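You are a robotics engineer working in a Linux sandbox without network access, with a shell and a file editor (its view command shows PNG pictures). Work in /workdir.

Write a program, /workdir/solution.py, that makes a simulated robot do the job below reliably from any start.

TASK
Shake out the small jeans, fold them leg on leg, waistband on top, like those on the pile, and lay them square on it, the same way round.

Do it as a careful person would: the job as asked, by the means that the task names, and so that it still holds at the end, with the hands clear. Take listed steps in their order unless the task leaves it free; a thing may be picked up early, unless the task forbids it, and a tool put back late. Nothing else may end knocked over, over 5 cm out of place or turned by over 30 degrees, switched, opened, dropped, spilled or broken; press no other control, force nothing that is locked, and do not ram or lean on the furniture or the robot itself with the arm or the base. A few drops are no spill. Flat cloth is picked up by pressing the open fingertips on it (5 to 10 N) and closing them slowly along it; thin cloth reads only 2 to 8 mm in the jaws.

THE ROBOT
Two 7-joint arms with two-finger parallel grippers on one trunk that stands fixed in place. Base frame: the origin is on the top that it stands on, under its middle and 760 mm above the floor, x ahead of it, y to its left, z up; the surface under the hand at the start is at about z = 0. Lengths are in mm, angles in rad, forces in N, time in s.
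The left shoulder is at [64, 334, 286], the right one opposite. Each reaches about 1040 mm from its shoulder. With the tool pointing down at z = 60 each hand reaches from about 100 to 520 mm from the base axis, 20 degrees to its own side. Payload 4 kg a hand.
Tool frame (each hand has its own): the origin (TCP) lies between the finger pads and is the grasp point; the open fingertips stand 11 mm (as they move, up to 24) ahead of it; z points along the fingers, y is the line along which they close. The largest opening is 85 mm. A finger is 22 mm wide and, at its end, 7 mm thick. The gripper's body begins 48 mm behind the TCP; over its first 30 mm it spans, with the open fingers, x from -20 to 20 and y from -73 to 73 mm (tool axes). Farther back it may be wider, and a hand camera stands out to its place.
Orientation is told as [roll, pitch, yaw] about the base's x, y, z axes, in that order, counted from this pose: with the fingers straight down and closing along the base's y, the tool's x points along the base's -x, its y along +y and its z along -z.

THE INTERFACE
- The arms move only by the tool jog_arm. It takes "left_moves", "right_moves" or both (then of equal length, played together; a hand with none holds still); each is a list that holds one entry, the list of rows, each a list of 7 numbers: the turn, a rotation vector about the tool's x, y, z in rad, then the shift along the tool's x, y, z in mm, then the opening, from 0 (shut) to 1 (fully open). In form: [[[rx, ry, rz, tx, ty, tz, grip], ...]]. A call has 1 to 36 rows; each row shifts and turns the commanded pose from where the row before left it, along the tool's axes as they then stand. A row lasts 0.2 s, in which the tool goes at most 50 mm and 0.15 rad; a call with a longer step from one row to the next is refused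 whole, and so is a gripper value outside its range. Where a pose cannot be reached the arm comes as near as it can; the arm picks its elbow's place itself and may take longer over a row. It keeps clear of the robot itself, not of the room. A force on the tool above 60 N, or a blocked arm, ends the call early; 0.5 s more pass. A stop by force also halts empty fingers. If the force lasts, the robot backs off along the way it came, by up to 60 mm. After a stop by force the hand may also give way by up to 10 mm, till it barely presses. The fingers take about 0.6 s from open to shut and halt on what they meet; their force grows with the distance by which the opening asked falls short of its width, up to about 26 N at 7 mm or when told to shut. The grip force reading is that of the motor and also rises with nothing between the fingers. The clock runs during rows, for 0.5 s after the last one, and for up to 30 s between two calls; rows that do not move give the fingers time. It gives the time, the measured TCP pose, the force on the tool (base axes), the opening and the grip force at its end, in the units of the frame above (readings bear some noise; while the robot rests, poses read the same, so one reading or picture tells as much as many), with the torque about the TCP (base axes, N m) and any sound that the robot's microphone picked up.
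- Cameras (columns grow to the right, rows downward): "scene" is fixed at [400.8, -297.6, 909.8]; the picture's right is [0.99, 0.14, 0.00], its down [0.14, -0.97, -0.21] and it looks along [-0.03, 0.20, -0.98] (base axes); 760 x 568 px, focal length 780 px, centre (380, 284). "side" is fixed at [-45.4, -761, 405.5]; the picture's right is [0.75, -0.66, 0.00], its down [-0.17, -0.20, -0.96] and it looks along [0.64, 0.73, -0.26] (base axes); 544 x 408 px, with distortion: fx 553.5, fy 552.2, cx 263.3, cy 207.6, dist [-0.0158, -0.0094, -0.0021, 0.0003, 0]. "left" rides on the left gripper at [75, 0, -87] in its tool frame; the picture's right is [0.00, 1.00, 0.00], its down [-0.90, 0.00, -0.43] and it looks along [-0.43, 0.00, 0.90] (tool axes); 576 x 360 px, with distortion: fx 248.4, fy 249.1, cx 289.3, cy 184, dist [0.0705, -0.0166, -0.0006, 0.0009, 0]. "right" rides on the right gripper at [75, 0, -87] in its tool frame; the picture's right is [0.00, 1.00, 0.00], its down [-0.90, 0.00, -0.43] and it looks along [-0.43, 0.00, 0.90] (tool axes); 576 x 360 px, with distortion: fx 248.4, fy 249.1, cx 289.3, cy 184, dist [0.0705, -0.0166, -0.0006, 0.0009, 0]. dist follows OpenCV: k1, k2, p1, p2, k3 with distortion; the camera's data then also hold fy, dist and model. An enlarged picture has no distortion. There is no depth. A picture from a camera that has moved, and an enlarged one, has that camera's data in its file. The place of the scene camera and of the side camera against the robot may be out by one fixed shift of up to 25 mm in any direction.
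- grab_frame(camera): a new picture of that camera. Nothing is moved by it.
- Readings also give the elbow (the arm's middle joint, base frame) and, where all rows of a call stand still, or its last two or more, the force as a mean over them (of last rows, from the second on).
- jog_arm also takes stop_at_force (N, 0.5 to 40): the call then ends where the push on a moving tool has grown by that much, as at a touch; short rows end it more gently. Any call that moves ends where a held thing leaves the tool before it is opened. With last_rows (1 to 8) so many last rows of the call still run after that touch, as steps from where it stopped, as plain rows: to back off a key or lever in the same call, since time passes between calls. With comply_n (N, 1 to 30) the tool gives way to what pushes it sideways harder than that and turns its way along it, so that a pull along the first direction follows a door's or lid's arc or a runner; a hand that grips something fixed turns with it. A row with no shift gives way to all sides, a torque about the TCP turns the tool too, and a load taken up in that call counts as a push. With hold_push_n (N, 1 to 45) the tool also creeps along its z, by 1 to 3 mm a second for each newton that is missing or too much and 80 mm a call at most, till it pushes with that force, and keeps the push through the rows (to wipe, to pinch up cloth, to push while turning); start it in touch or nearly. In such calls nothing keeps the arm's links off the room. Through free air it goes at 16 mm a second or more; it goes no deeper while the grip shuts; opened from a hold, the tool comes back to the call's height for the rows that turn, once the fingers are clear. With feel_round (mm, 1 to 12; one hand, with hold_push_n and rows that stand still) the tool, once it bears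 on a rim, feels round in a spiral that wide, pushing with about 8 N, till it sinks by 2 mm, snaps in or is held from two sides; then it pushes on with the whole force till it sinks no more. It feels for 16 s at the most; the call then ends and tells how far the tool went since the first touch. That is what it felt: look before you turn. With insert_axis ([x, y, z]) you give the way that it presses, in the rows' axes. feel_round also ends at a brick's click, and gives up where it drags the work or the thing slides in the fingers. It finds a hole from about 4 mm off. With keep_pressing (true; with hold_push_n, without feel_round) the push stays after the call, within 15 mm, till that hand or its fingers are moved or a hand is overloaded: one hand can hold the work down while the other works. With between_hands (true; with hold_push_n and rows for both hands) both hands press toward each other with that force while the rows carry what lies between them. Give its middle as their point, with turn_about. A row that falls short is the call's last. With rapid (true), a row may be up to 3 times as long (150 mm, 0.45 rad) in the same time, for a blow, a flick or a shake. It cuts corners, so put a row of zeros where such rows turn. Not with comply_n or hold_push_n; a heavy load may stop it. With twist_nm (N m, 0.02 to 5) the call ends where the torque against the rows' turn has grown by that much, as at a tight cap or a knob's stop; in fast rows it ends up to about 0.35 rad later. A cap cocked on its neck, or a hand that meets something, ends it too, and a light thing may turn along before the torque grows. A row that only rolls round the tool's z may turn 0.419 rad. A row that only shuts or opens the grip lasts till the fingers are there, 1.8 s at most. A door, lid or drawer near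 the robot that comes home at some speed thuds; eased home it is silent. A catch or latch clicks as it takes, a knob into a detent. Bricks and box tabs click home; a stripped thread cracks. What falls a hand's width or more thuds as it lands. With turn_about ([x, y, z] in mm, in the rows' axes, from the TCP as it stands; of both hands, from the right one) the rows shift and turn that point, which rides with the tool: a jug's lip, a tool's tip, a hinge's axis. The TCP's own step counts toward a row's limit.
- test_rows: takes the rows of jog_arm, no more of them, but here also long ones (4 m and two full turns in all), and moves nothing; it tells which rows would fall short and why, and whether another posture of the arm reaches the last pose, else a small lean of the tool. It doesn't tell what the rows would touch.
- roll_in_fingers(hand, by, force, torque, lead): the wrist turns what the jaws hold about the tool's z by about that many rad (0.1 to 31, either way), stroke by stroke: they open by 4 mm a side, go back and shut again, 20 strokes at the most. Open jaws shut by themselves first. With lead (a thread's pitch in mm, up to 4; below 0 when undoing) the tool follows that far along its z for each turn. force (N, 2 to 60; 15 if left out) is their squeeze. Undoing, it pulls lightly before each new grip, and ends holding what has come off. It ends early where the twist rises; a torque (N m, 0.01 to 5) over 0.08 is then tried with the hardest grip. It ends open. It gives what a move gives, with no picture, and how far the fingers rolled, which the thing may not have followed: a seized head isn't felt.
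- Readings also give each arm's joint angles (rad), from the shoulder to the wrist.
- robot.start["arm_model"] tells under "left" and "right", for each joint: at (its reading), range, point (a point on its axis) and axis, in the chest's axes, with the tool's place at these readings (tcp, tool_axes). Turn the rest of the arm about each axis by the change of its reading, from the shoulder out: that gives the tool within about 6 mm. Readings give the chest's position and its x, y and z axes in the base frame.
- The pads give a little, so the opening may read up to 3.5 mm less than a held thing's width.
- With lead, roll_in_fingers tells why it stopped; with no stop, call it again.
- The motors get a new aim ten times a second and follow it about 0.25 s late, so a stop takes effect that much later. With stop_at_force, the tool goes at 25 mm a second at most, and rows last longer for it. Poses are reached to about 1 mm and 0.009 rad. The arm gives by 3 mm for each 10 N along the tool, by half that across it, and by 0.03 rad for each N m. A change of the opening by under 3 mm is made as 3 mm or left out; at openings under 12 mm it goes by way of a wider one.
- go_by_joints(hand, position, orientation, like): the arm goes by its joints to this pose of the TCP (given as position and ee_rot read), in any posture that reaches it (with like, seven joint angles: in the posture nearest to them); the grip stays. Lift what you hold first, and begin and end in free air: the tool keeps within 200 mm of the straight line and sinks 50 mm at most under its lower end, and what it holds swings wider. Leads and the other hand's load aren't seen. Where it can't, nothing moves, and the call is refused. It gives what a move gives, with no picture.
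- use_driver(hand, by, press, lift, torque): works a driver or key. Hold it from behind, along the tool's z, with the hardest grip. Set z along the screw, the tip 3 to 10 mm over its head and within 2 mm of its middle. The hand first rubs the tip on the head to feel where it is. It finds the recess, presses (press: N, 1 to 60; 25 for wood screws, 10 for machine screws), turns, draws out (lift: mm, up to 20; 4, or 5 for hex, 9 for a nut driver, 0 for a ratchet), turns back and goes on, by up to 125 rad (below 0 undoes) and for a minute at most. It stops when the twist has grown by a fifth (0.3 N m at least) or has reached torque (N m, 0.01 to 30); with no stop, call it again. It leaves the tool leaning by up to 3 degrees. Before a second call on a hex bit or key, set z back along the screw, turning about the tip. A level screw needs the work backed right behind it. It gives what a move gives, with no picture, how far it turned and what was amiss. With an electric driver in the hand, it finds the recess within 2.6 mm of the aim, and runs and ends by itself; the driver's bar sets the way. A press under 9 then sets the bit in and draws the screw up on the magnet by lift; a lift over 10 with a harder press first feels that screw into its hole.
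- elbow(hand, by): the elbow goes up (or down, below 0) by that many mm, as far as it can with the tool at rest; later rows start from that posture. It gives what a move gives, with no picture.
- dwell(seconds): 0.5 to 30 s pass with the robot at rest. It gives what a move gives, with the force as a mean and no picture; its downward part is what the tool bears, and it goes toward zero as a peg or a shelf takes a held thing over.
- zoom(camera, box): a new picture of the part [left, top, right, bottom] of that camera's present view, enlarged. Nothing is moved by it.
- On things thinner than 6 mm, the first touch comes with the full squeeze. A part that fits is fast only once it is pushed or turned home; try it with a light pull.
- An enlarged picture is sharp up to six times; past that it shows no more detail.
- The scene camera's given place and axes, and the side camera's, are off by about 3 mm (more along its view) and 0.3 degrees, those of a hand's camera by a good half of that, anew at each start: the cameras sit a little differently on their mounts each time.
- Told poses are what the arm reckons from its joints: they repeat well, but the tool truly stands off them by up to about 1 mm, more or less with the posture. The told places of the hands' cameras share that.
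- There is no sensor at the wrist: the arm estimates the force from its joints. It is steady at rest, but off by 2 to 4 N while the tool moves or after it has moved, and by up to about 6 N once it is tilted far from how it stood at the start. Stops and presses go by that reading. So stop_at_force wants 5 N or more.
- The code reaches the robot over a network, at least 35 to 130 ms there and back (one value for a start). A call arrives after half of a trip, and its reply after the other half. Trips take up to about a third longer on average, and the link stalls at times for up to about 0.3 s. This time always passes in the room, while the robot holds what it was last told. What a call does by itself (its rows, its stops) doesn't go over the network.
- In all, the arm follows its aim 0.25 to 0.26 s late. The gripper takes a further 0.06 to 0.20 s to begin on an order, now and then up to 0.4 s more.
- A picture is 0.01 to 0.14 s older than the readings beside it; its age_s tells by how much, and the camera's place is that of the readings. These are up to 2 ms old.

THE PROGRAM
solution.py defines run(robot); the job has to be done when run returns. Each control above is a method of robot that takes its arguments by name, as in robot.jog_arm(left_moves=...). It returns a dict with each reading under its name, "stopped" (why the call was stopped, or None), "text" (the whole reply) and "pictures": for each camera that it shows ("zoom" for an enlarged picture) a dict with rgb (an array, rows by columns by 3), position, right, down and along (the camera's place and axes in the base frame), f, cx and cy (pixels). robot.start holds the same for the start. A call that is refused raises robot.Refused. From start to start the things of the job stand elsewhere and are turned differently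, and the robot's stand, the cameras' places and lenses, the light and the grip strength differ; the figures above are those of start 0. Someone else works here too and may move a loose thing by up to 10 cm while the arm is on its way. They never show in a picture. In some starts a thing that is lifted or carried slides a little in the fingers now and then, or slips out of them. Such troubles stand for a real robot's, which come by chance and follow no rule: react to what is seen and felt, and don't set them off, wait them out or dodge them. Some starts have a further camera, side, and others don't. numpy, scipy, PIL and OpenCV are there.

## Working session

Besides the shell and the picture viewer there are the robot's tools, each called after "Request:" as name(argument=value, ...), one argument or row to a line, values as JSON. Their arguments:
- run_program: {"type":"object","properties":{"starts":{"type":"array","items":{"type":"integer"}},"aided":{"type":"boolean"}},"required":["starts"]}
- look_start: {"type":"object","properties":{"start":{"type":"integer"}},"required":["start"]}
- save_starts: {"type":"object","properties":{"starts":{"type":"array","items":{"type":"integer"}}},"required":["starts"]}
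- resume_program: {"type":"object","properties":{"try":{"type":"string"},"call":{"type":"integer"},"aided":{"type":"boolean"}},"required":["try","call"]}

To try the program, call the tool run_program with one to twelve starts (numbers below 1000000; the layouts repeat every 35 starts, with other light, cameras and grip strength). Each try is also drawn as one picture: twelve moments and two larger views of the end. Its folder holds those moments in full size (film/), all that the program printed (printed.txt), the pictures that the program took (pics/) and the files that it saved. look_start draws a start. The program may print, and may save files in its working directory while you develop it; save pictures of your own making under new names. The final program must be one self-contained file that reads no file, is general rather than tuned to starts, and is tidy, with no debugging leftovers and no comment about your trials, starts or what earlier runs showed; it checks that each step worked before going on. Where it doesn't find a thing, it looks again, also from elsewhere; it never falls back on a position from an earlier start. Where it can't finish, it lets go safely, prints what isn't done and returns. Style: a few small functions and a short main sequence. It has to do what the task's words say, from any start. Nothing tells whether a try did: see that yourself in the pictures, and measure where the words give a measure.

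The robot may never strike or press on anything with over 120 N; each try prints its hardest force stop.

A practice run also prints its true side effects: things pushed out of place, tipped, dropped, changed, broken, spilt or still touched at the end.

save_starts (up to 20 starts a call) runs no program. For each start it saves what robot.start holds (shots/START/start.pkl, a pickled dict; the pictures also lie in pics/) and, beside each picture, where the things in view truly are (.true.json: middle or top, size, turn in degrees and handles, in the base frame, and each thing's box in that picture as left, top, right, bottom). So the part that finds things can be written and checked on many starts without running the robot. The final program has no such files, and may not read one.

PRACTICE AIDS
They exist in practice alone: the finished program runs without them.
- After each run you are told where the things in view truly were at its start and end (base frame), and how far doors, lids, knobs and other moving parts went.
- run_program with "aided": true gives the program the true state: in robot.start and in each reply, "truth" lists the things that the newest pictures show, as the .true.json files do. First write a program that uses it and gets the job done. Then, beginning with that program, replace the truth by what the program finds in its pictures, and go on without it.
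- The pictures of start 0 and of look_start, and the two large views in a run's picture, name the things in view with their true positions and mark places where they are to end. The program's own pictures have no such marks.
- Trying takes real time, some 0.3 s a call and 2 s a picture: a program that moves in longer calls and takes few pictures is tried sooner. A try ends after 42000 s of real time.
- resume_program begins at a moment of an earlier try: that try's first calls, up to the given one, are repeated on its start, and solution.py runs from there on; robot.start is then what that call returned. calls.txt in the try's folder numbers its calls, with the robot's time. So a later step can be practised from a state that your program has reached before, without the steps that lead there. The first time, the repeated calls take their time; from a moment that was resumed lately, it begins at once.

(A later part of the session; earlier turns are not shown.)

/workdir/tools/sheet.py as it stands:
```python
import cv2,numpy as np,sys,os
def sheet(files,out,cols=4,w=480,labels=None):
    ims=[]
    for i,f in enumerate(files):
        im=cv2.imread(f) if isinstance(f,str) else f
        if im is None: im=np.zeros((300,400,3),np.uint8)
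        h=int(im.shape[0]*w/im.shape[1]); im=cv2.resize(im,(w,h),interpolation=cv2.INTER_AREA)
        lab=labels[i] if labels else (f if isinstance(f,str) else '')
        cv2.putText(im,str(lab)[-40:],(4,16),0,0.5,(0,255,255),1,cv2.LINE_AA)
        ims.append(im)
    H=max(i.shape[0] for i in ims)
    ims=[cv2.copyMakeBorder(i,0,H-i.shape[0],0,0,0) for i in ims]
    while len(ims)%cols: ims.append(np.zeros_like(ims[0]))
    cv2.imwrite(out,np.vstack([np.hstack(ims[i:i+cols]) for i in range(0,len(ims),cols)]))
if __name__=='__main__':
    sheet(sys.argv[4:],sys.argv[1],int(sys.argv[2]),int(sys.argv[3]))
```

View /workdir/viz/s1.png

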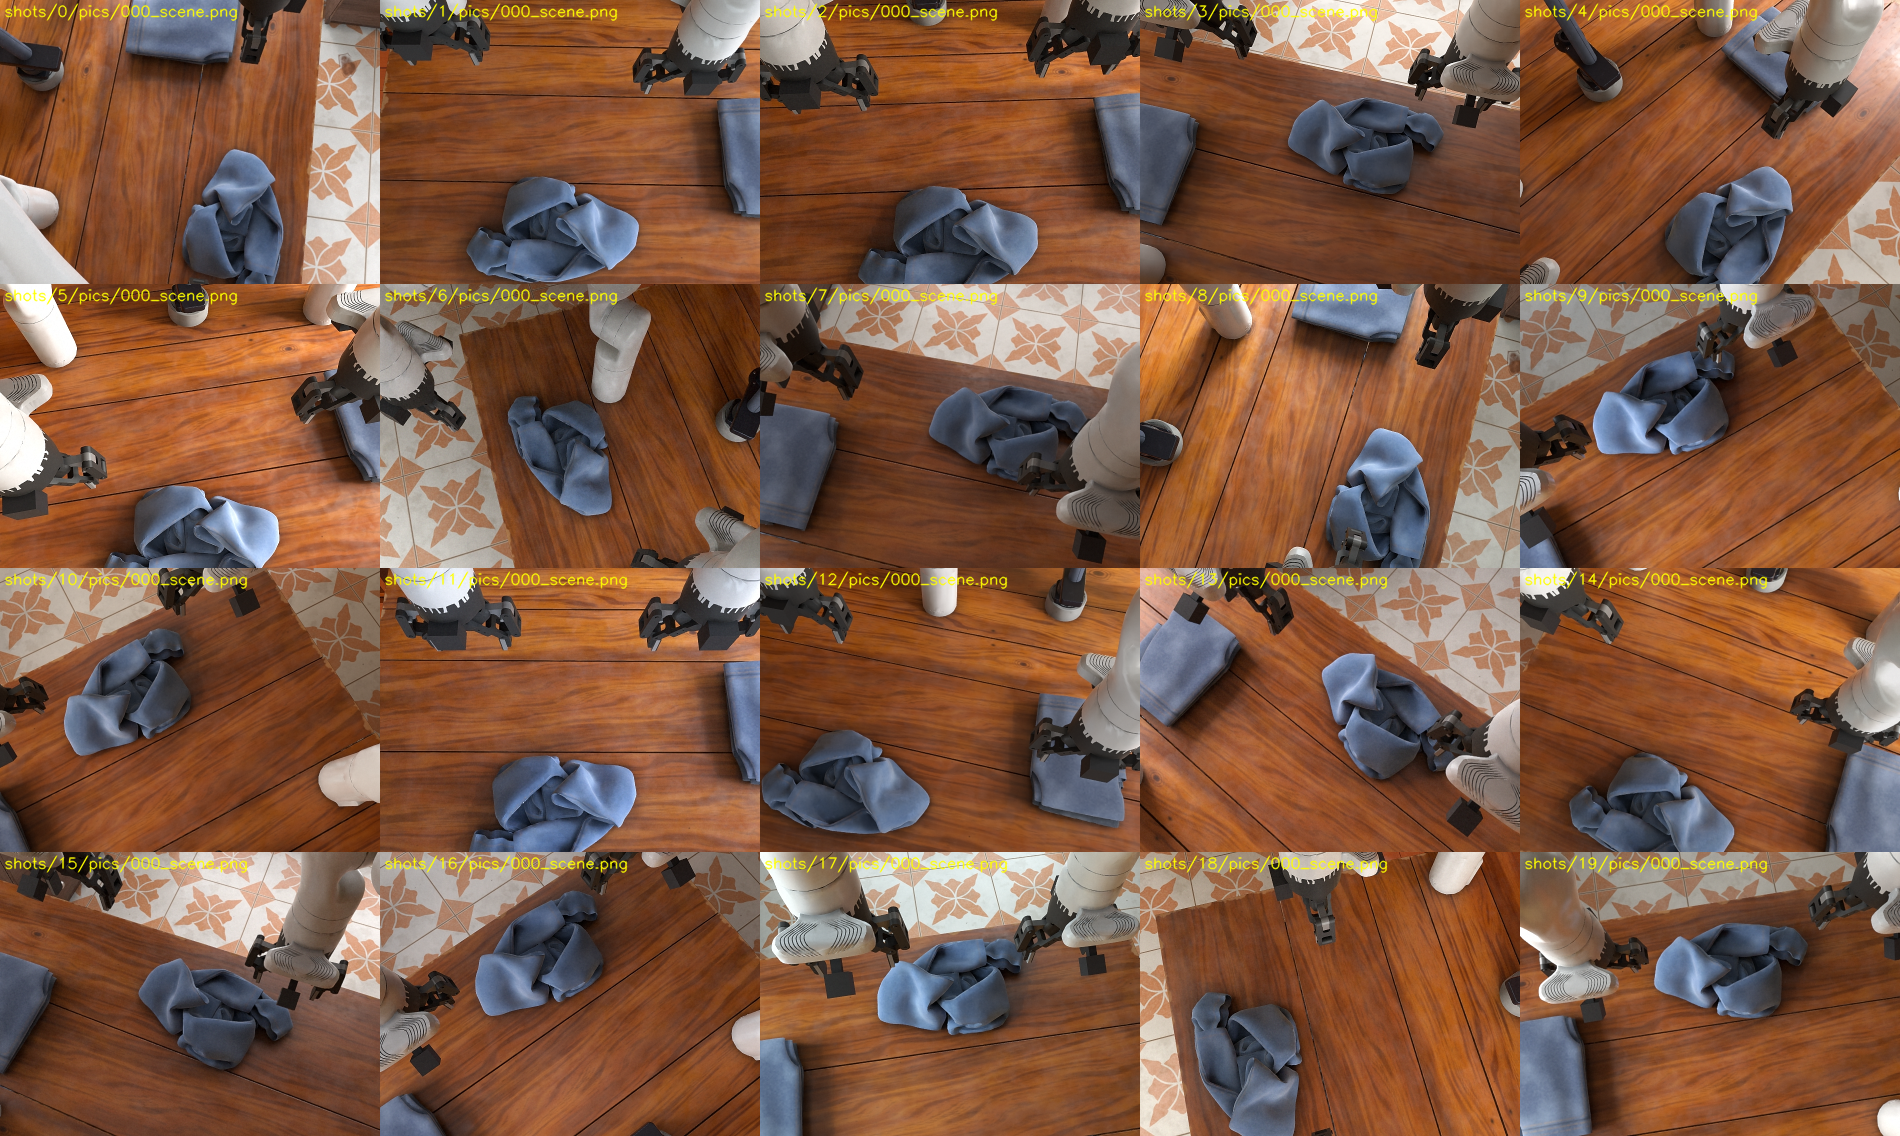

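View /workdir/viz/s2.png

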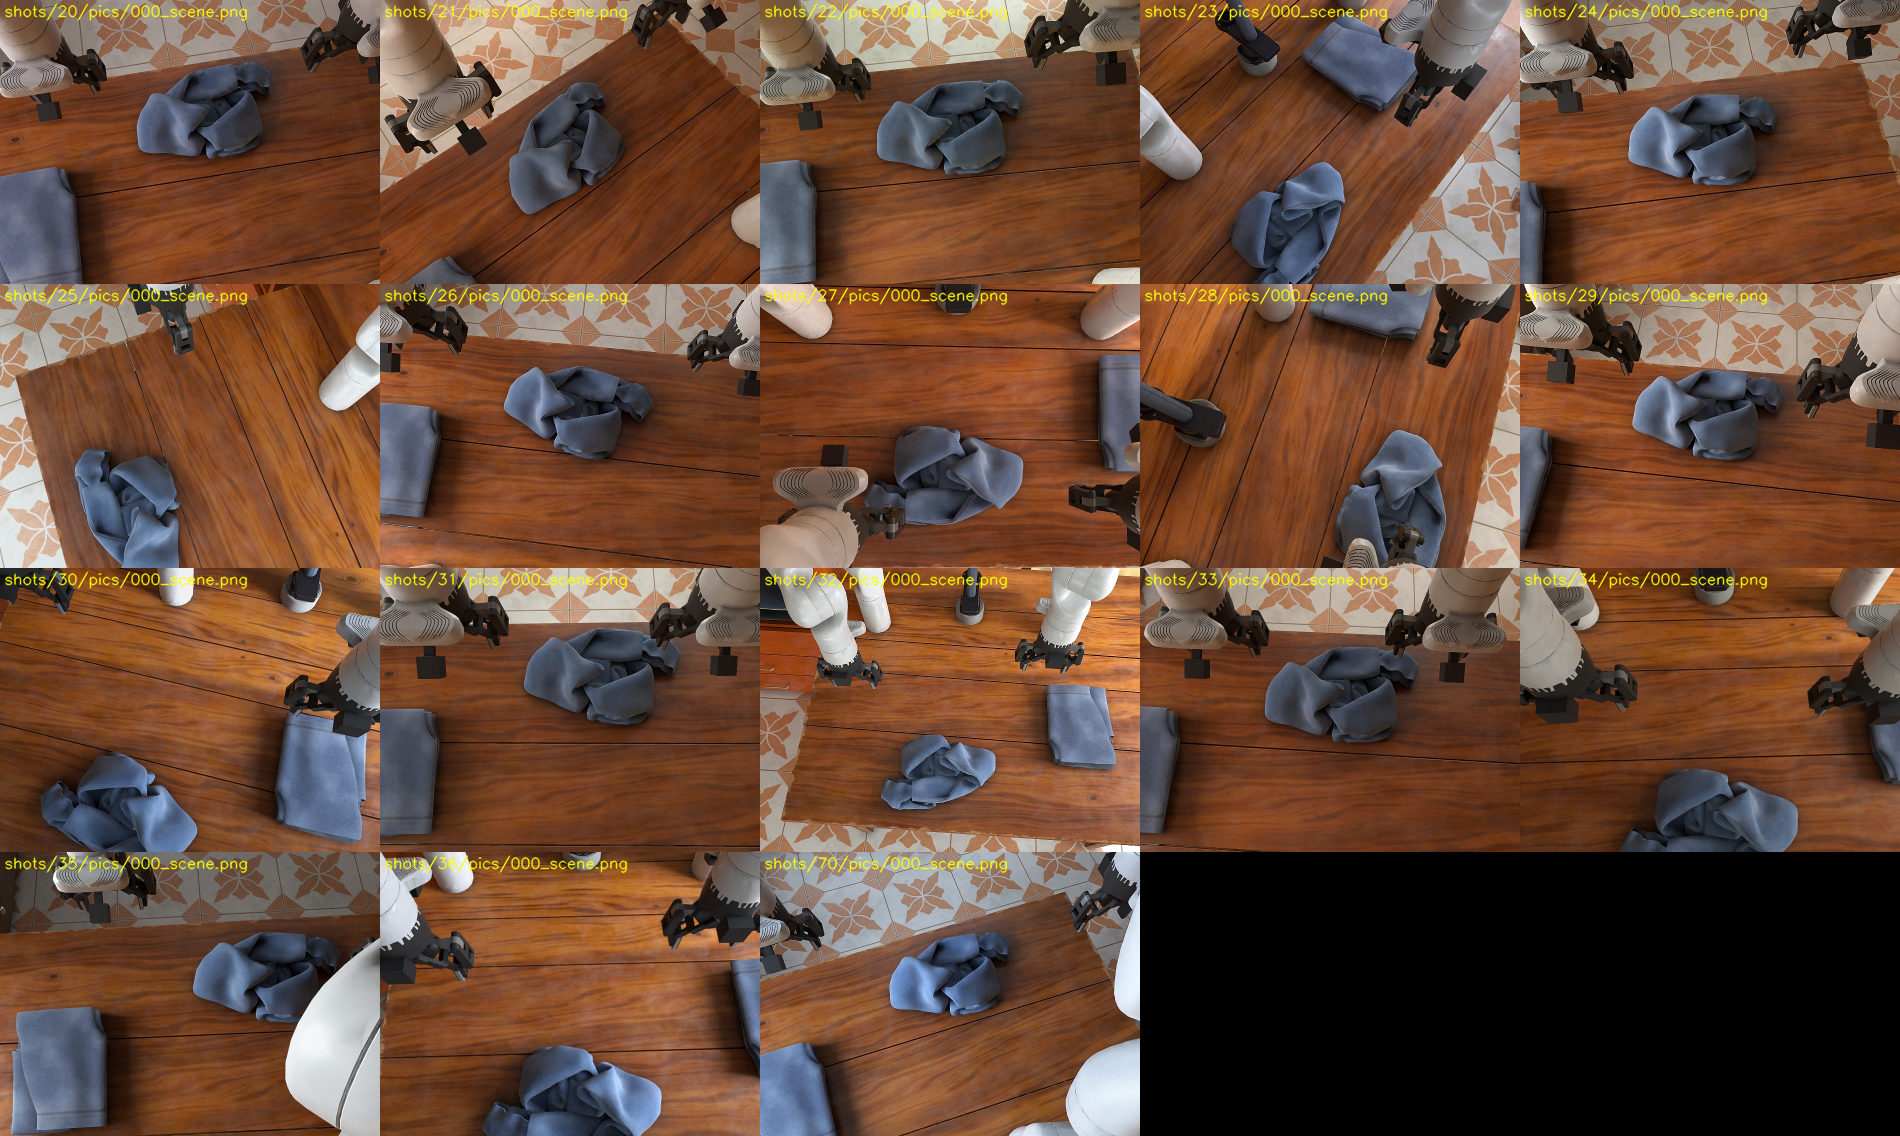

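```bash
cd /workdir; python3 - <<'E'
import cv2,numpy as np
a=cv2.imread('shots/35/pics/000_scene.png')[280:568,0:260]; a=cv2.resize(a,None,fx=3,fy=3,interpolation=cv2.INTER_CUBIC)
b=cv2.imread('shots/30/pics/000_scene.png')[270:558,500:760]; b=cv2.resize(b,None,fx=3,fy=3,interpolation=cv2.INTER_CUBIC)
cv2.imwrite('viz/a.png',np.hstack([a,b]))
E
python3 tools/sheet.py viz/s1.png 4 480 $(for i in 1 3 6 8 12 17 21 23 25 30 32 35; do echo shots/$i/pics/000_side.png; done)
python3 - <<'E'
import json
for s in range(35):
    t=[t for t in json.load(open(f'/workdir/shots/{s}/pics/000_scene.true.json'))['things'] if 'blue' in t['name']][0]
    import numpy as np
    oc=np.array(t['own_corners'])-t['centre']
    print(s,oc.tolist(),np.array(t['neck'])-t['centre'])
E
```

```text
0 [[0.0, -156.0, -8.0], [60.0, -60.0, -3.0], [78.0, 67.0, -17.0], [1.0, -22.0, -21.0]] [ -1.  41. -25.]
1 [[-9.0, -155.0, -8.0], [57.0, -63.0, -3.0], [82.0, 63.0, -17.0], [0.0, -22.0, -21.0]] [  2.  42. -25.]
2 [[1.0, -156.0, -8.0], [61.0, -59.0, -3.0], [77.0, 68.0, -17.0], [1.0, -22.0, -21.0]] [ -2.  42. -25.]
3 [[15.0, -156.0, -8.0], [66.0, -53.0, -3.0], [70.0, 75.0, -17.0], [3.0, -22.0, -21.0]] [ -6.  41. -25.]
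4 [[13.0, -155.0, -8.0], [65.0, -53.0, -3.0], [71.0, 75.0, -17.0], [3.0, -21.0, -21.0]] [ -5.  42. -25.]
5 [[-10.0, -155.0, -8.0], [56.0, -63.0, -3.0], [82.0, 62.0, -17.0], [0.0, -22.0, -21.0]] [  2.  42. -25.]
6 [[-90.0, -127.0, -8.0], [14.0, -84.0, -3.0], [102.0, 10.0, -17.0], [-12.0, -19.0, -21.0]] [ 23.  34. -25.]
7 [[11.0, -155.0, -8.0], [64.0, -54.0, -3.0], [72.0, 74.0, -17.0], [3.0, -21.0, -21.0]] [ -4.  42. -25.]
8 [[23.0, -155.0, -7.0], [69.0, -50.0, -3.0], [68.0, 78.0, -17.0], [5.0, -22.0, -21.0]] [ -7.  41. -25.]
9 [[-15.0, -155.0, -8.0], [54.0, -65.0, -3.0], [84.0, 59.0, -17.0], [-1.0, -22.0, -21.0]] [  3.  42. -25.]
10 [[33.0, -153.0, -8.0], [72.0, -46.0, -3.0], [62.0, 82.0, -17.0], [6.0, -21.0, -21.0]] [-10.  40. -25.]
11 [[39.0, -151.0, -8.0], [73.0, -43.0, -3.0], [58.0, 85.0, -17.0], [6.0, -21.0, -21.0]] [-12.  40. -25.]
12 [[-18.0, -155.0, -8.0], [53.0, -66.0, -3.0], [84.0, 58.0, -17.0], [-2.0, -22.0, -21.0]] [  3.  41. -25.]
13 [[-32.0, -153.0, -8.0], [47.0, -70.0, -3.0], [89.0, 50.0, -17.0], [-4.0, -22.0, -21.0]] [  7.  41. -25.]
14 [[-4.0, -156.0, -8.0], [59.0, -61.0, -3.0], [80.0, 65.0, -17.0], [1.0, -22.0, -21.0]] [  0.  41. -25.]
15 [[-15.0, -156.0, -8.0], [54.0, -66.0, -3.0], [84.0, 59.0, -17.0], [-1.0, -22.0, -21.0]] [  3.  41. -25.]
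16 [[4.0, -156.0, -8.0], [62.0, -58.0, -3.0], [76.0, 70.0, -17.0], [2.0, -22.0, -21.0]] [ -2.  42. -25.]
17 [[14.0, -155.0, -8.0], [65.0, -53.0, -3.0], [71.0, 75.0, -17.0], [3.0, -21.0, -21.0]] [ -6.  42. -25.]
18 [[13.0, -156.0, -8.0], [65.0, -54.0, -3.0], [71.0, 74.0, -17.0], [3.0, -22.0, -21.0]] [ -5.  41. -25.]
19 [[-17.0, -155.0, -8.0], [54.0, -66.0, -3.0], [85.0, 59.0, -17.0], [-1.0, -22.0, -21.0]] [  4.  41. -25.]
20 [[27.0, -153.0, -8.0], [70.0, -48.0, -3.0], [65.0, 80.0, -17.0], [5.0, -21.0, -21.0]] [ -8.  41. -25.]
21 [[39.0, -151.0, -8.0], [73.0, -43.0, -3.0], [58.0, 85.0, -17.0], [6.0, -21.0, -21.0]] [-12.  40. -25.]
22 [[15.0, -155.0, -8.0], [66.0, -53.0, -3.0], [70.0, 75.0, -17.0], [3.0, -22.0, -21.0]] [ -6.  41. -25.]
23 [[11.0, -155.0, -8.0], [64.0, -55.0, -3.0], [72.0, 73.0, -17.0], [2.0, -21.0, -21.0]] [ -4.  42. -25.]
24 [[-3.0, -156.0, -8.0], [59.0, -61.0, -3.0], [79.0, 65.0, -17.0], [1.0, -22.0, -21.0]] [  0.  41. -25.]
25 [[13.0, -155.0, -8.0], [65.0, -54.0, -3.0], [72.0, 74.0, -17.0], [3.0, -21.0, -21.0]] [ -5.  42. -25.]
26 [[-14.0, -155.0, -8.0], [55.0, -65.0, -3.0], [84.0, 60.0, -17.0], [-1.0, -22.0, -21.0]] [  3.  42. -25.]
27 [[6.0, -156.0, -8.0], [62.0, -57.0, -3.0], [75.0, 71.0, -17.0], [2.0, -22.0, -21.0]] [ -3.  42. -25.]
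28 [[11.0, -155.0, -8.0], [64.0, -55.0, -3.0], [73.0, 73.0, -17.0], [2.0, -21.0, -21.0]] [ -4.  42. -25.]
29 [[18.0, -154.0, -9.0], [67.0, -52.0, -3.0], [70.0, 76.0, -17.0], [4.0, -21.0, -21.0]] [ -5.  42. -25.]
30 [[-30.0, -153.0, -8.0], [47.0, -70.0, -3.0], [89.0, 52.0, -17.0], [-3.0, -22.0, -21.0]] [  6.  41. -25.]
31 [[0.0, -156.0, -8.0], [60.0, -60.0, -3.0], [78.0, 67.0, -17.0], [1.0, -22.0, -21.0]] [ -1.  41. -25.]
32 [[34.0, -153.0, -8.0], [72.0, -45.0, -3.0], [61.0, 82.0, -17.0], [6.0, -21.0, -21.0]] [-10.  40. -25.]
33 [[28.0, -153.0, -8.0], [70.0, -48.0, -3.0], [65.0, 81.0, -17.0], [5.0, -21.0, -21.0]] [ -8.  41. -25.]
34 [[-3.0, -156.0, -8.0], [59.0, -61.0, -3.0], [79.0, 66.0, -17.0], [1.0, -22.0, -21.0]] [  0.  41. -25.]
```

View /workdir/viz/a.png

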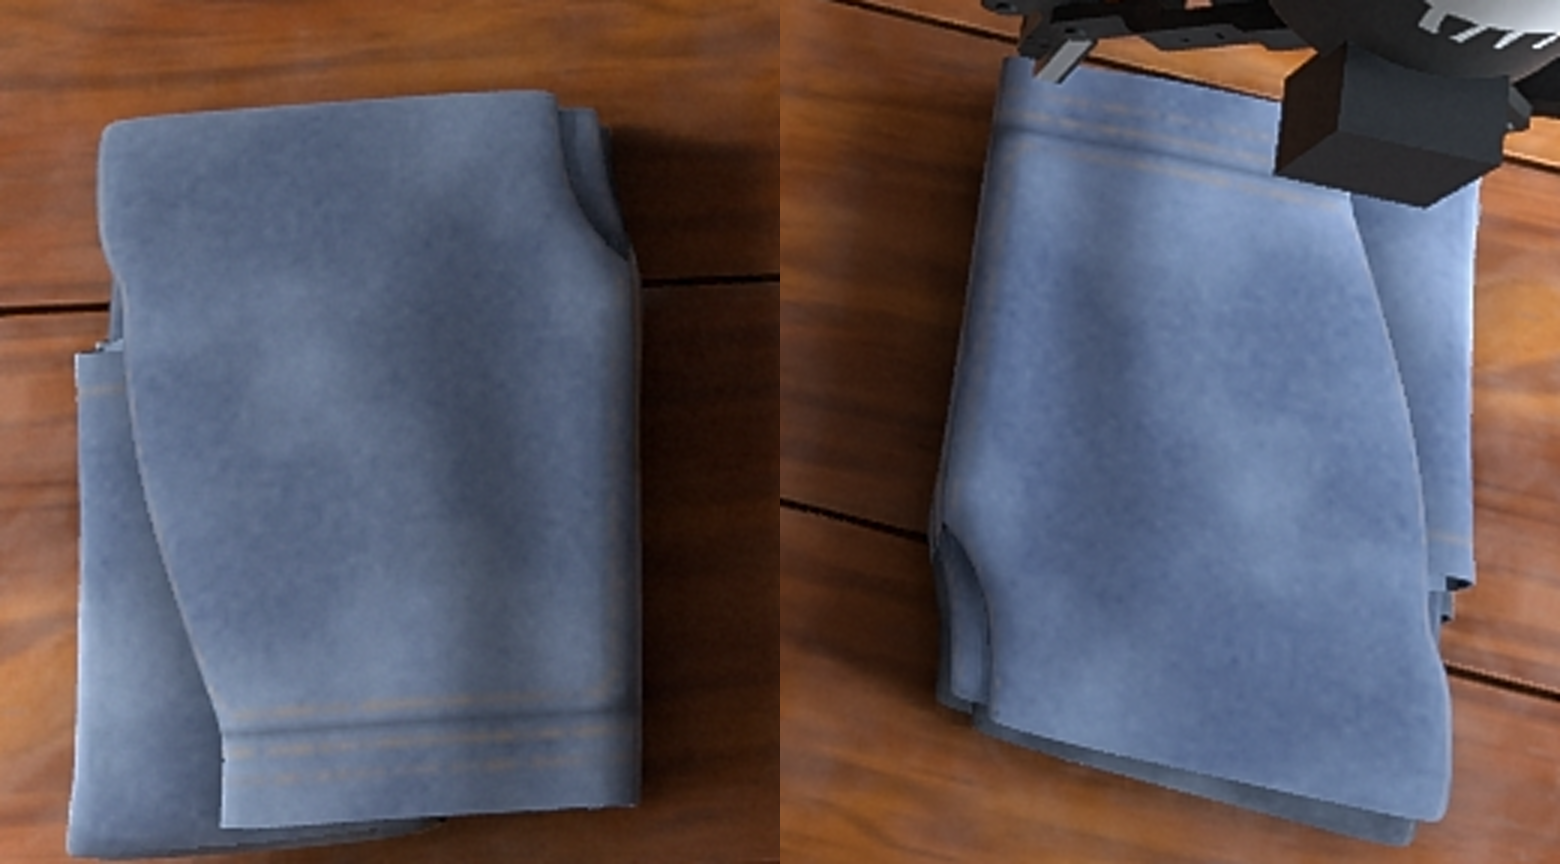

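View /workdir/viz/s1.png

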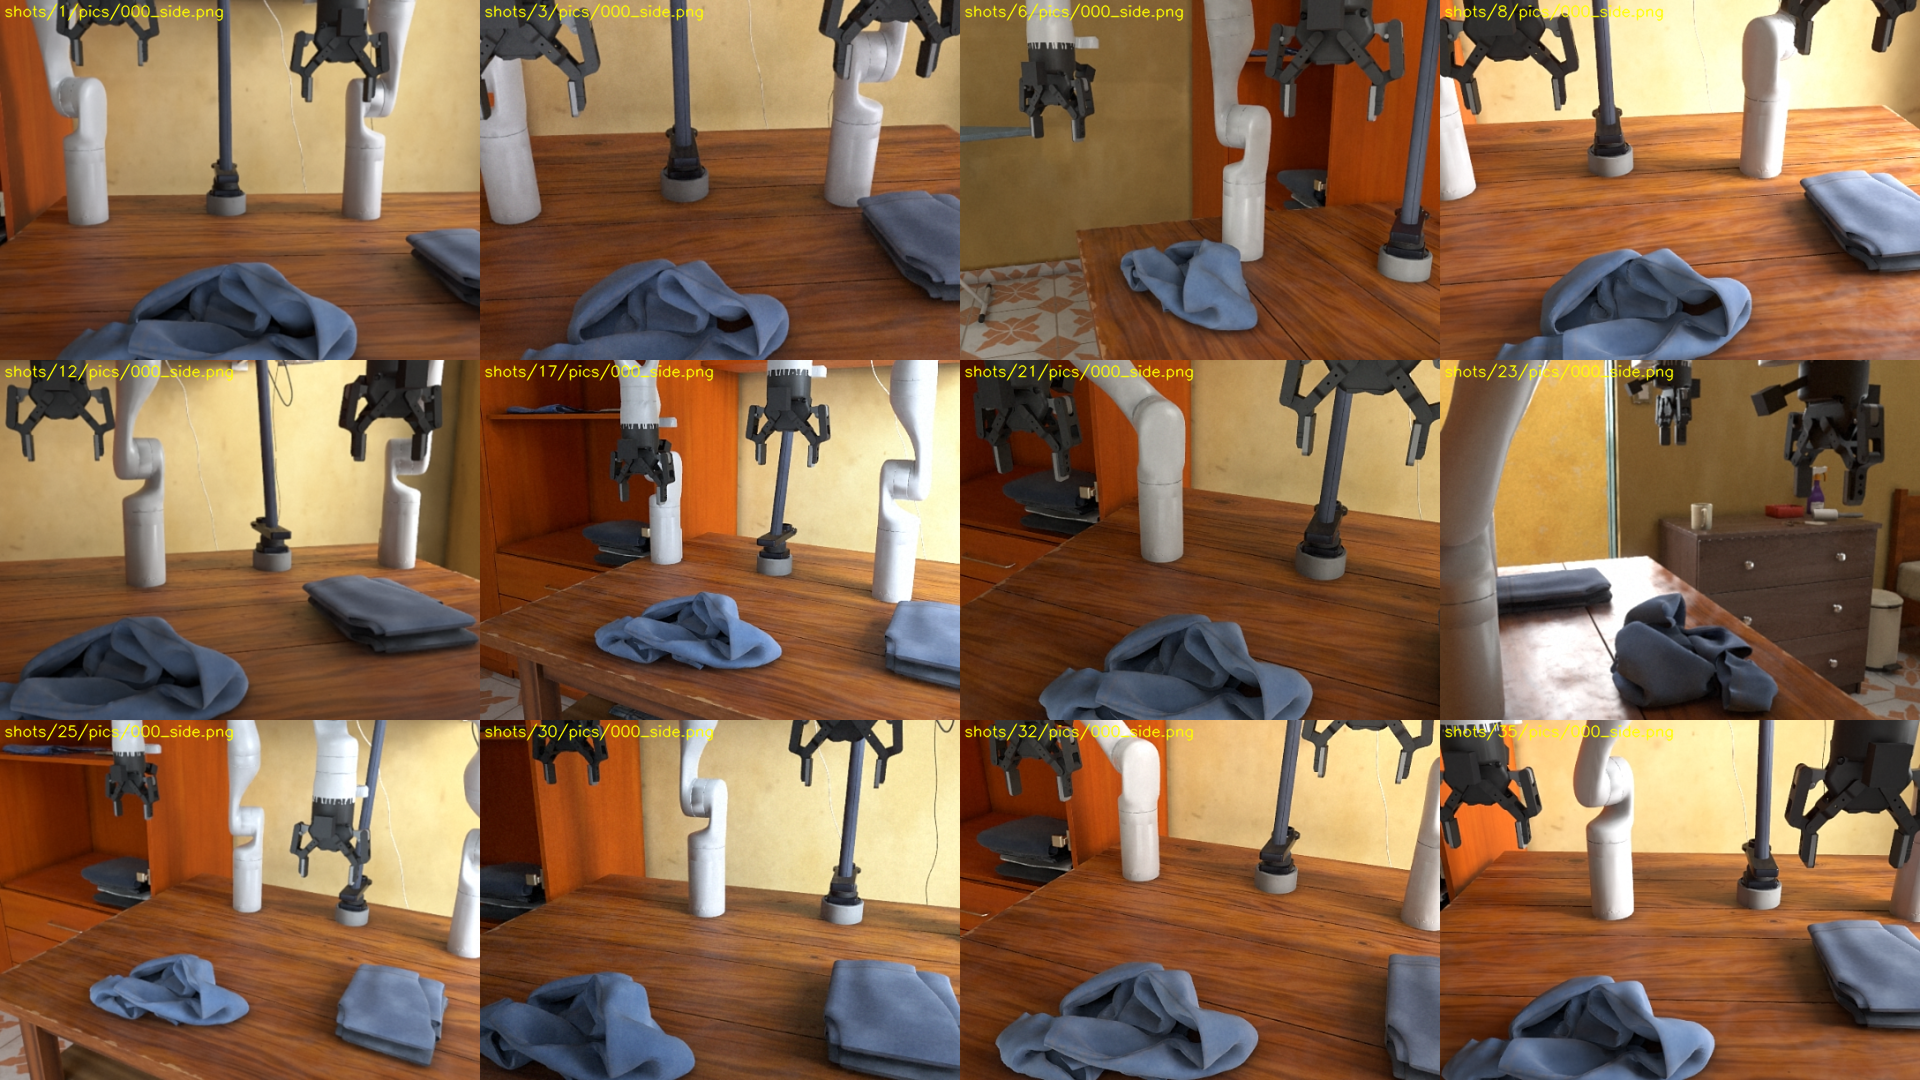

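```bash
cd /workdir; cat > solution.py <<'E'
import os, sys, time, numpy as np
from scipy.spatial.transform import Rotation as Rot
R0=np.diag([-1.,1,-1])
def rot(r,h): return Rot.from_euler('xyz',r[h+'_ee_rot']).as_matrix()@R0
def run(robot):
    print(os.getcwd(), os.listdir('.'), os.path.exists('/workdir/tools'), sys.version)
    print([m for m in dir(robot) if not m.startswith('_')])
    print(robot.start.keys()); print(robot.start.get('truth'))
    t=time.time()
    r=robot.jog_arm(left_moves=[[[0,0,0.15,0,40,0,1]]])
    print(time.time()-t, r['text'], r.keys(), list(r['pictures']), r.get('truth'))
    t=time.time()
    r=robot.jog_arm(left_moves=[[[0,0,0,0,0,-20,1]]*10])
    print(time.time()-t, r['text'])
    t=time.time()
    r=robot.grab_frame(camera='left')
    print(time.time()-t, r['text'], r.keys())
    t=time.time()
    r=robot.test_rows(left_moves=[[[0,0,0,0,0,-600,1]]])
    print(time.time()-t, r['text'], r.keys())
    t=time.time()
    r=robot.dwell(seconds=2)
    print(time.time()-t, r['text'], r.keys())
    t=time.time()
    r=robot.zoom(camera='scene',box=[364,290,600,568])
    print(time.time()-t, r['text'], r.keys(), {k:(v if k!='rgb' else v.shape) for k,v in r['pictures']['zoom'].items()})
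E
```

```text
(no output)
```

Request:
run_program(
  starts=[0],
  aided=true,
)

```text
start 0: the program ran to its end; ended at 6 s after 6 calls; force stops 0; side effects: none; picture: runs/003_start0/film.png
truly, at the start (base frame, mm): small blue jeans middle [517.0, -310.0, 27.0], its own corners (two of the hem, then the upper outer ends) [[517.0, -466.0, 19.0], [577.0, -370.0, 24.0], [595.0, -243.0, 10.0], [518.0, -332.0, 6.0]], the middle of its top edge [516.0, -269.0, 2.0], 26% lying open; folded small jeans middle [325.0, 164.0, 40.0], turned 91.0 degrees; folded small jeans middle [332.0, 168.0, 13.0], turned 89.0 degrees
truly, at the end (base frame, mm): small blue jeans middle [517.0, -310.0, 27.0], its own corners (two of the hem, then the upper outer ends) [[517.0, -466.0, 19.0], [577.0, -370.0, 24.0], [595.0, -243.0, 10.0], [518.0, -332.0, 6.0]], the middle of its top edge [516.0, -269.0, 2.0], 26% lying open
0.0 rad)
right_position: [429.3, -454.1, 343.4]
right_ee_rot: [-0.002, -0.002, 0.0]
right_wrist_force: [-0.1, 0.9, -0.2]
right_wrist_torque: [-0.11, -0.02, -0.06]
right_grip_width: 85.3
right_gripper_force: 0.1
right_joint angles: [0.518, 0.284, 1.131, 1.559, -0.258, 1.463, -2.517]
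right_elbow: [172.0, -277.1, 687.9]
left joints allow a turn about the tool's z of: [0.524, -5.76]
chest position: [-0.1, 0.2, 285.8]
chest axes: [[1.0, 0.0, 0.0], [0.0, 1.0, 0.0], [0.0, 0.0, 1.0]]
1.612215280532837 taken dict_keys(['stopped', 'text', 'taken', 'truth', 'pictures'])
1.1551601886749268 left hand would fall short: row 1 (row 1: joint 6 at its end (1 is at the shoulder); short by 598.0 mm and 0.0 rad; no clear posture reaches the last pose from here) dict_keys(['stopped', 'text', 'left hand would fall short', 'truth', 'pictures'])
12.77291750907898 time_s: 5.7
left_position: [459.4, 28.6, 480.7]
left_ee_rot: [0.002, 0.0, -0.147]
left_wrist_force: [-0.6, -0.3, -0.5]
left_mean force: [-0.61, -0.3, -0.52]
left_wrist_torque: [0.12, -0.17, -0.04]
left_grip_width: 85.3
left_gripper_force: 0.1
left_joint angles: [0.639, 0.559, -0.023, 0.524, 0.016, 2.059, 2.637]
left_elbow: [242.0, 201.0, 642.9]
right_position: [429.3, -454.2, 343.3]
right_ee_rot: [-0.002, 0.0, 0.0]
right_wrist_force: [-0.1, 0.8, -0.2]
right_mean force: [-0.07, 0.82, -0.23]
right_wrist_torque: [-0.1, -0.01, -0.06]
right_grip_width: 85.3
right_gripper_force: 0.0
right_joint angles: [0.518, 0.284, 1.131, 1.557, -0.258, 1.463, -2.517]
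right_elbow: [172.0, -277.1, 687.9]
chest position: [-0.1, 0.2, 285.8]
chest axes: [[1.0, 0.0, 0.0], [0.0, 1.0, 0.0], [0.0, 0.0, 1.0]] dict_keys(['stopped', 'text', 'time_s', 'left_position', 'left_ee_rot', 'left_wrist_force', 'left_mean force', 'left_wrist_torque', 'left_grip_width', 'left_gripper_force', 'left_joint angles', 'left_elbow', 'right_position', 'right_ee_rot', 'right_wrist_force', 'right_mean force', 'right_wrist_torque', 'right_grip_width', 'right_gripper_force', 'right_joint angles', 'right_elbow', 'chest position', 'chest axes', 'truth', 'pictures'])
2.263439893722534 2.04 times; it has an f, cx and cy of its own dict_keys(['stopped', 'text', '2.04 times; it has an f, cx and cy of its own', 'truth', 'pictures']) {'position': array([ 400.8, -297.6,  909.8]), 'right': array([0.9901, 0.1403, 0.    ]), 'down': array([ 0.1373, -0.9691, -0.2051]), 'along': array([-0.0288,  0.2031, -0.9787]), 'f': 1594.2, 'cx': 171.6, 'cy': -12.3, 'age_s': 0.041, 'rgb': (568, 760, 3)}
```

```bash
cd /workdir; ls -R runs/003_start0; head -c 5000 runs/003_start0/printed.txt; cat runs/003_start0/calls.txt
```

```text
runs/003_start0:
calls.txt
film
film.png
pics
printed.txt
solution.py

runs/003_start0/film:
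00_0s.png
01_0s.png
02_0s.png
03_6s.png
04_6s.png
05_6s.png
06_6s.png
07_6s.png
08_6s.png
09_6s.png
10_6s.png
11_6s.png

runs/003_start0/pics:
000_left.json
000_left.png
000_right.json
000_right.png
000_scene.json
000_scene.png
000_side.json
000_side.png
003_left.json
003_left.png
007_zoom.json
007_zoom.png
/workdir/runs/003_start0 ['.link', 'solution.py', 'printed.txt', 'pics'] True 3.13.15 (main, Aug  5 2026, 12:25:43) [GCC 15.3.0]
['Refused', 'start']
dict_keys(['stopped', 'text', 'time_s', 'left_position', 'left_ee_rot', 'left_wrist_force', 'left_wrist_torque', 'left_grip_width', 'left_gripper_force', 'left_joint angles', 'left_elbow', 'right_position', 'right_ee_rot', 'right_wrist_force', 'right_wrist_torque', 'right_grip_width', 'right_gripper_force', 'right_joint angles', 'right_elbow', 'chest position', 'chest axes', 'truth', 'pictures', 'arm_model'])
[{'name': 'small blue jeans', 'centre': [517.0, -310.0, 27.0], 'corners': [[404.0, -388.0, 8.0], [563.0, -490.0, 8.0], [582.0, -196.0, 46.0], [490.0, -131.0, 9.0]], 'top_z': 106.0, 'own_corners': [[517.0, -466.0, 19.0], [577.0, -370.0, 24.0], [595.0, -243.0, 10.0], [518.0, -332.0, 6.0]], 'lies_open': 0.26, 'neck': [516.0, -269.0, 2.0]}, {'name': 'folded small jeans', 'centre': [325.0, 164.0, 40.0], 'size': [199.0, 264.0, 27.0], 'yaw': 91.0, 'tilt': 0, 'foot_top_z': [27.0, 54.0]}, {'name': 'folded small jeans', 'centre': [332.0, 168.0, 13.0], 'size': [199.0, 264.0, 27.0], 'yaw': 89.0, 'tilt': 0, 'foot_top_z': [-1.0, 28.0]}]
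4.891275644302368 time_s: 1.0
left_position: [459.1, 29.0, 367.4]
left_ee_rot: [0.002, 0.002, -0.148]
left_wrist_force: [0.2, -1.3, -0.6]
left_wrist_torque: [0.22, -0.12, 0.1]
left_grip_width: 85.3
left_gripper_force: 0.1
left_joint angles: [0.637, 0.459, -0.012, 1.066, 0.007, 1.616, 2.641]
left_elbow: [213.1, 222.9, 663.0]
right_position: [429.4, -453.9, 343.4]
right_ee_rot: [-0.002, 0.0, 0.0]
right_wrist_force: [0.0, 0.9, -0.2]
right_wrist_torque: [-0.1, 0.0, -0.06]
right_grip_width: 85.3
right_gripper_force: 0.2
right_joint angles: [0.518, 0.284, 1.131, 1.557, -0.258, 1.463, -2.517]
right_elbow: [171.9, -276.0, 687.9]
left joints allow a turn about the tool's z of: [0.524, -6.283]
chest position: [-0.1, 0.2, 285.8]
chest axes: [[1.0, 0.0, 0.0], [0.0, 1.0, 0.0], [0.0, 0.0, 1.0]] dict_keys(['stopped', 'text', 'time_s', 'left_position', 'left_ee_rot', 'left_wrist_force', 'left_wrist_torque', 'left_grip_width', 'left_gripper_force', 'left_joint angles', 'left_elbow', 'right_position', 'right_ee_rot', 'right_wrist_force', 'right_wrist_torque', 'right_grip_width', 'right_gripper_force', 'right_joint angles', 'right_elbow', "left joints allow a turn about the tool's z of", 'chest position', 'chest axes', 'truth', 'pictures']) [] [{'name': 'small blue jeans', 'centre': [517.0, -310.0, 27.0], 'corners': [[404.0, -388.0, 8.0], [563.0, -490.0, 8.0], [582.0, -196.0, 46.0], [490.0, -131.0, 9.0]], 'top_z': 106.0, 'own_corners': [[517.0, -466.0, 19.0], [577.0, -370.0, 24.0], [595.0, -243.0, 10.0], [518.0, -332.0, 6.0]], 'lies_open': 0.26, 'neck': [516.0, -269.0, 2.0]}, {'name': 'folded small jeans', 'centre': [325.0, 164.0, 40.0], 'size': [199.0, 264.0, 27.0], 'yaw': 91.0, 'tilt': 0, 'foot_top_z': [27.0, 54.0]}, {'name': 'folded small jeans', 'centre': [332.0, 168.0, 13.0], 'size':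 [199.0, 264.0, 27.0], 'yaw': 89.0, 'tilt': 0, 'foot_top_z': [-1.0, 28.0]}]
8.706968545913696 time_s: 2.8
left_position: [459.5, 28.5, 480.3]
left_ee_rot: [0.002, 0.0, -0.145]
left_wrist_force: [-0.5, -0.3, -0.4]
left_wrist_torque: [0.1, -0.14, -0.05]
left_grip_width: 85.3
left_gripper_force: 0.1
left_joint angles: [0.639, 0.56, -0.023, 0.524, 0.016, 2.059, 2.637]
left_elbow: [242.0, 201.0, 642.9]
left hand out of reach, approached as far as the arm can: row 6 (row 6: joint 6 at its end (1 is at the shoulder); short by 6.0 mm and 0.0 rad)
right_position: [429.3, -454.1, 343.4]
right_ee_rot: [-0.002, -0.002, 0.0]
right_wrist_force: [-0.1, 0.9, -0.2]
right_wrist_torque: [-0.11, -0.02, -0.06]
right_grip_width: 85.3
right_gripper_force: 0.1
right_joint angles: [0.518, 0.284, 1.131, 1.559, -0.258, 1.463, -2.517]
right_elbow: [172.0, -277.1, 687.9]
left joints allow a turn about the tool's z of: [0.524, -5.76]
chest position: [-0.1, 0.2, 285.8]
chest axes: [[1.0, 0.0, 0.0], [0.0, 1.0, 0.0], [0.0, 0.0, 1.0]]
1.612215280532837 taken dict_keys(['stopped', 'text', 'taken', 'truth', 'pictures'])
1.1551601886749268 left hand would fall short: row 1 (row 1: joint 6 at its end (1 is at the shoulder); short by 598.0 mm and 0.0 rad; no clear posture reaches the last pose from here) dict_keys(['stopped', 'text', 'left hand would fall short', 'truth', 'pictures'])
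12.77291750907898 time_s: 5.7
left_position: [459.4, 28.6, 480.7]
left_ee_rot: [0.002, 0.0, -0.147]
left_wrist_force: [-0.6, -0.3, -0.5]
left_mean force: [-0.61, -0.3, -0.52]
left_wrist_torque: [0.12, -0.17, -0.04]
left_grip_width: 85.3
left_gripper_force: 0.1
left_joint angles: [0.639, 0.559, -0.023, 0.524, 0.016, 2.059, 2.637]
left_elbow: [242.0, 201.0, 642.9]
right_position: [429.3, -454.2, 343.3]
right_ee_rot: [-0.002, 0.0, 0.0]
right_wrist_force: [-0.1, 0.8, -0.2]
right_mean force: [-0.07, 0.82, -0.23]
right_wrist_torque: [-0.1, -0.01, -0.06]
right_grip_width: 85.3
right_gripper_force: 0.0
right_joint angles: [0.518, 0.284, 1 1.0 s jog_arm
2 2.8 s jog_arm
3 2.9 s grab_frame
4 3.0 s test_rows
5 5.7 s dwell
6 5.8 s zoom
```

View /workdir/runs/003_start0/pics/007_zoom.png

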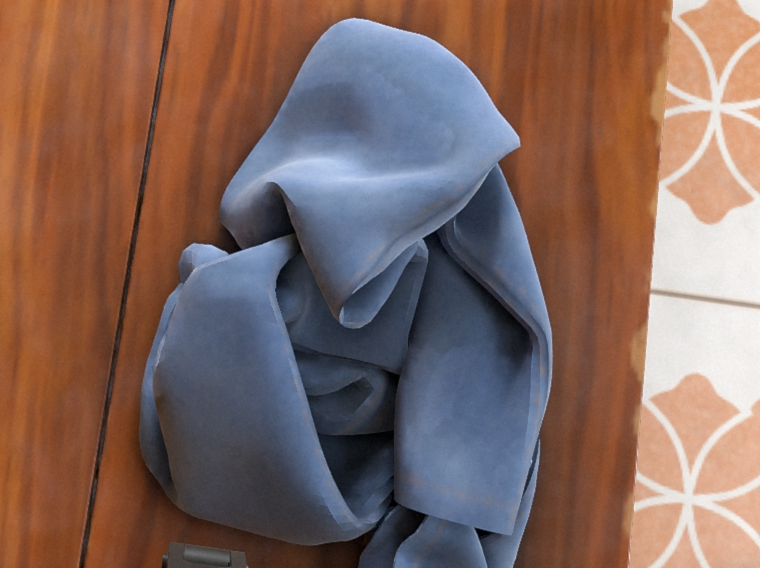

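View /workdir/runs/003_start0/film.png

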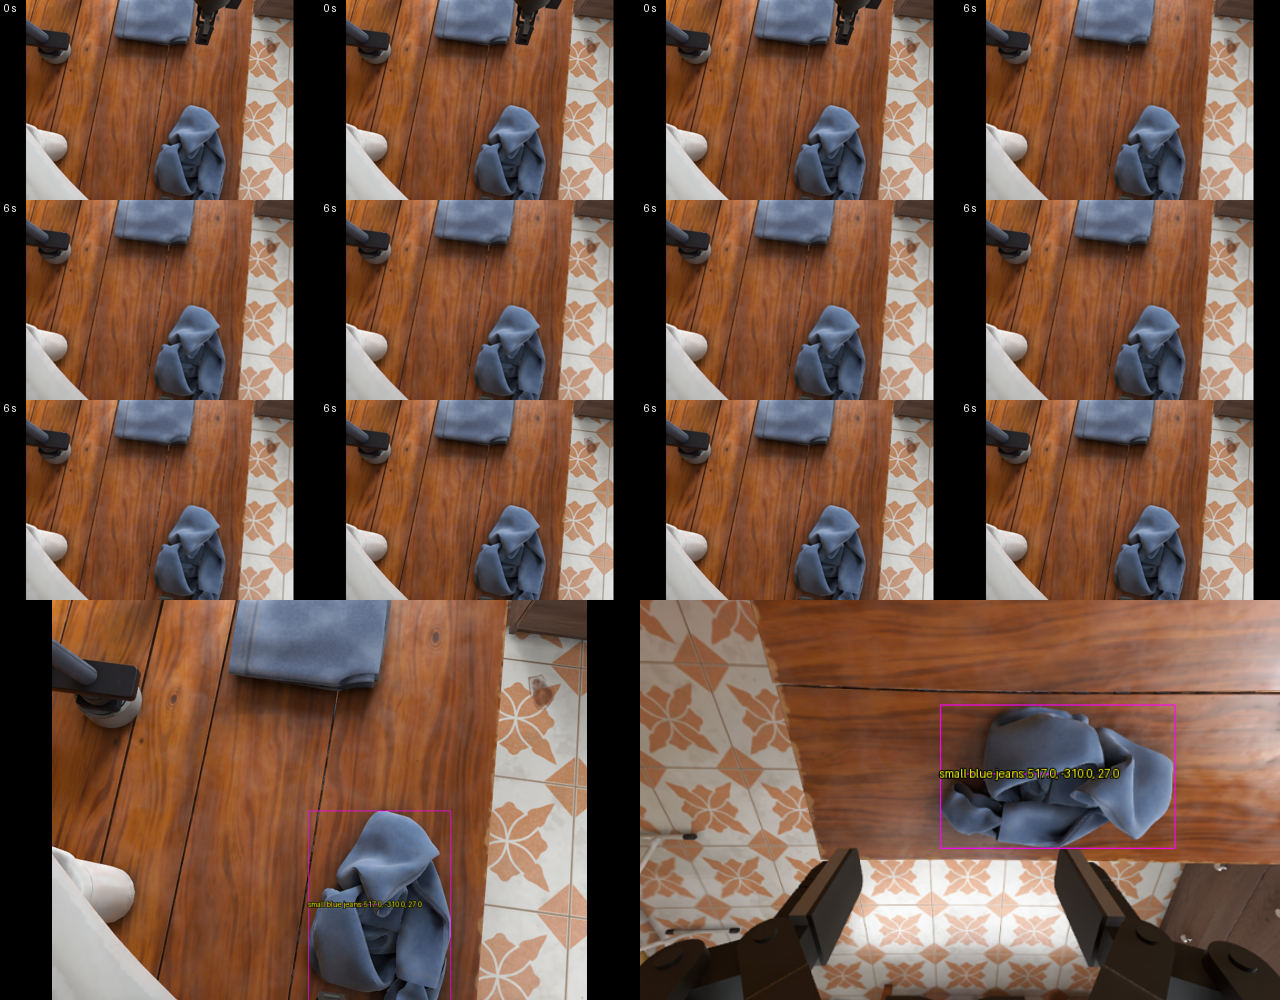

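```bash
cd /workdir; cat > tools/lib.py <<'E'
import numpy as np, cv2, json, pickle
from scipy.spatial.transform import Rotation as Rot
R0=np.diag([-1.,1,-1])
def project(c,P):
    P=np.asarray(P,float); d=P-np.asarray(c['position'])
    x,y,z=d@np.asarray(c['right']),d@np.asarray(c['down']),d@np.asarray(c['along'])
    ok=z>1; z=np.where(ok,z,1); x,y=x/z,y/z
    if c.get('dist') is not None:
        k1,k2,p1,p2,k3=c['dist']; r=x*x+y*y; ok&=r<2.6
        s=1+k1*r+k2*r*r+k3*r**3
        x,y=x*s+2*p1*x*y+p2*(r+2*x*x),y*s+p1*(r+2*y*y)+2*p2*x*y
    u=np.stack([c['f']*x+c['cx'],c.get('fy',c['f'])*y+c['cy']],-1)
    u[~ok]=-1e4
    return u
def ray(c,uv):
    uv=np.asarray(uv,float).reshape(-1,1,2)
    K=np.array([[c['f'],0,c['cx']],[0,c.get('fy',c['f']),c['cy']],[0,0,1]])
    n=cv2.undistortPoints(uv,K,np.asarray(c.get('dist',np.zeros(5)),float))[:,0]
    return n[:,:1]*np.asarray(c['right'])+n[:,1:]*np.asarray(c['down'])+np.asarray(c['along'])
def onplane(c,uv,z=0):
    d=ray(c,uv); p=np.asarray(c['position']); return p+d*((z-p[2])/d[:,2:])
def ortho(c,x0=-100,x1=900,y0=-900,y1=900,res=2,z=0):
    # picture: up = +x, left = +y
    xs=np.arange(x1,x0,-res); ys=np.arange(y1,y0,-res)
    X,Y=np.meshgrid(xs,ys,indexing='ij'); u=project(c,np.stack([X,Y,np.full(X.shape,z)],-1)).astype(np.float32)
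    return cv2.remap(c['rgb'],u[...,0],u[...,1],cv2.INTER_LINEAR)
def load(path):
    c=json.load(open(path[:-4]+'.json')); c['rgb']=cv2.imread(path)[...,::-1].copy(); return c
def start(s): return pickle.load(open(f'/workdir/shots/{s}/start.pkl','rb'))
E
python3 - <<'E'
import sys; sys.path.insert(0,'tools')
from lib import *; from sheet import sheet
ims=[];labs=[]
for s in [0,1,3,6,8,12,21,23,30]:
    d=start(s); out=None
    for k in ['left','right','scene']:
        o=ortho(d['pictures'][k],-200,1000,-1000,1000,3)
        out=o if out is None else np.where(o.any(-1,keepdims=True),o,out)
    out=out[...,::-1].copy()
    for x in range(-200,1000,200): cv2.line(out,(0,(1000-x)//3),(666,(1000-x)//3),(0,255,0) if x==0 else (80,160,80),1)
    for y in range(-800,1000,200): cv2.line(out,((1000-y)//3,0),((1000-y)//3,400),(0,255,0) if y==0 else (80,160,80),1)
    for y in (-330,330): cv2.circle(out,((1000-y)//3,(1000-60)//3),15,(255,255,255),2)
    ims.append(out); labs.append(s)
sheet(ims,'viz/a.png',3,666,labs)
E
```

```text
(no output)
```

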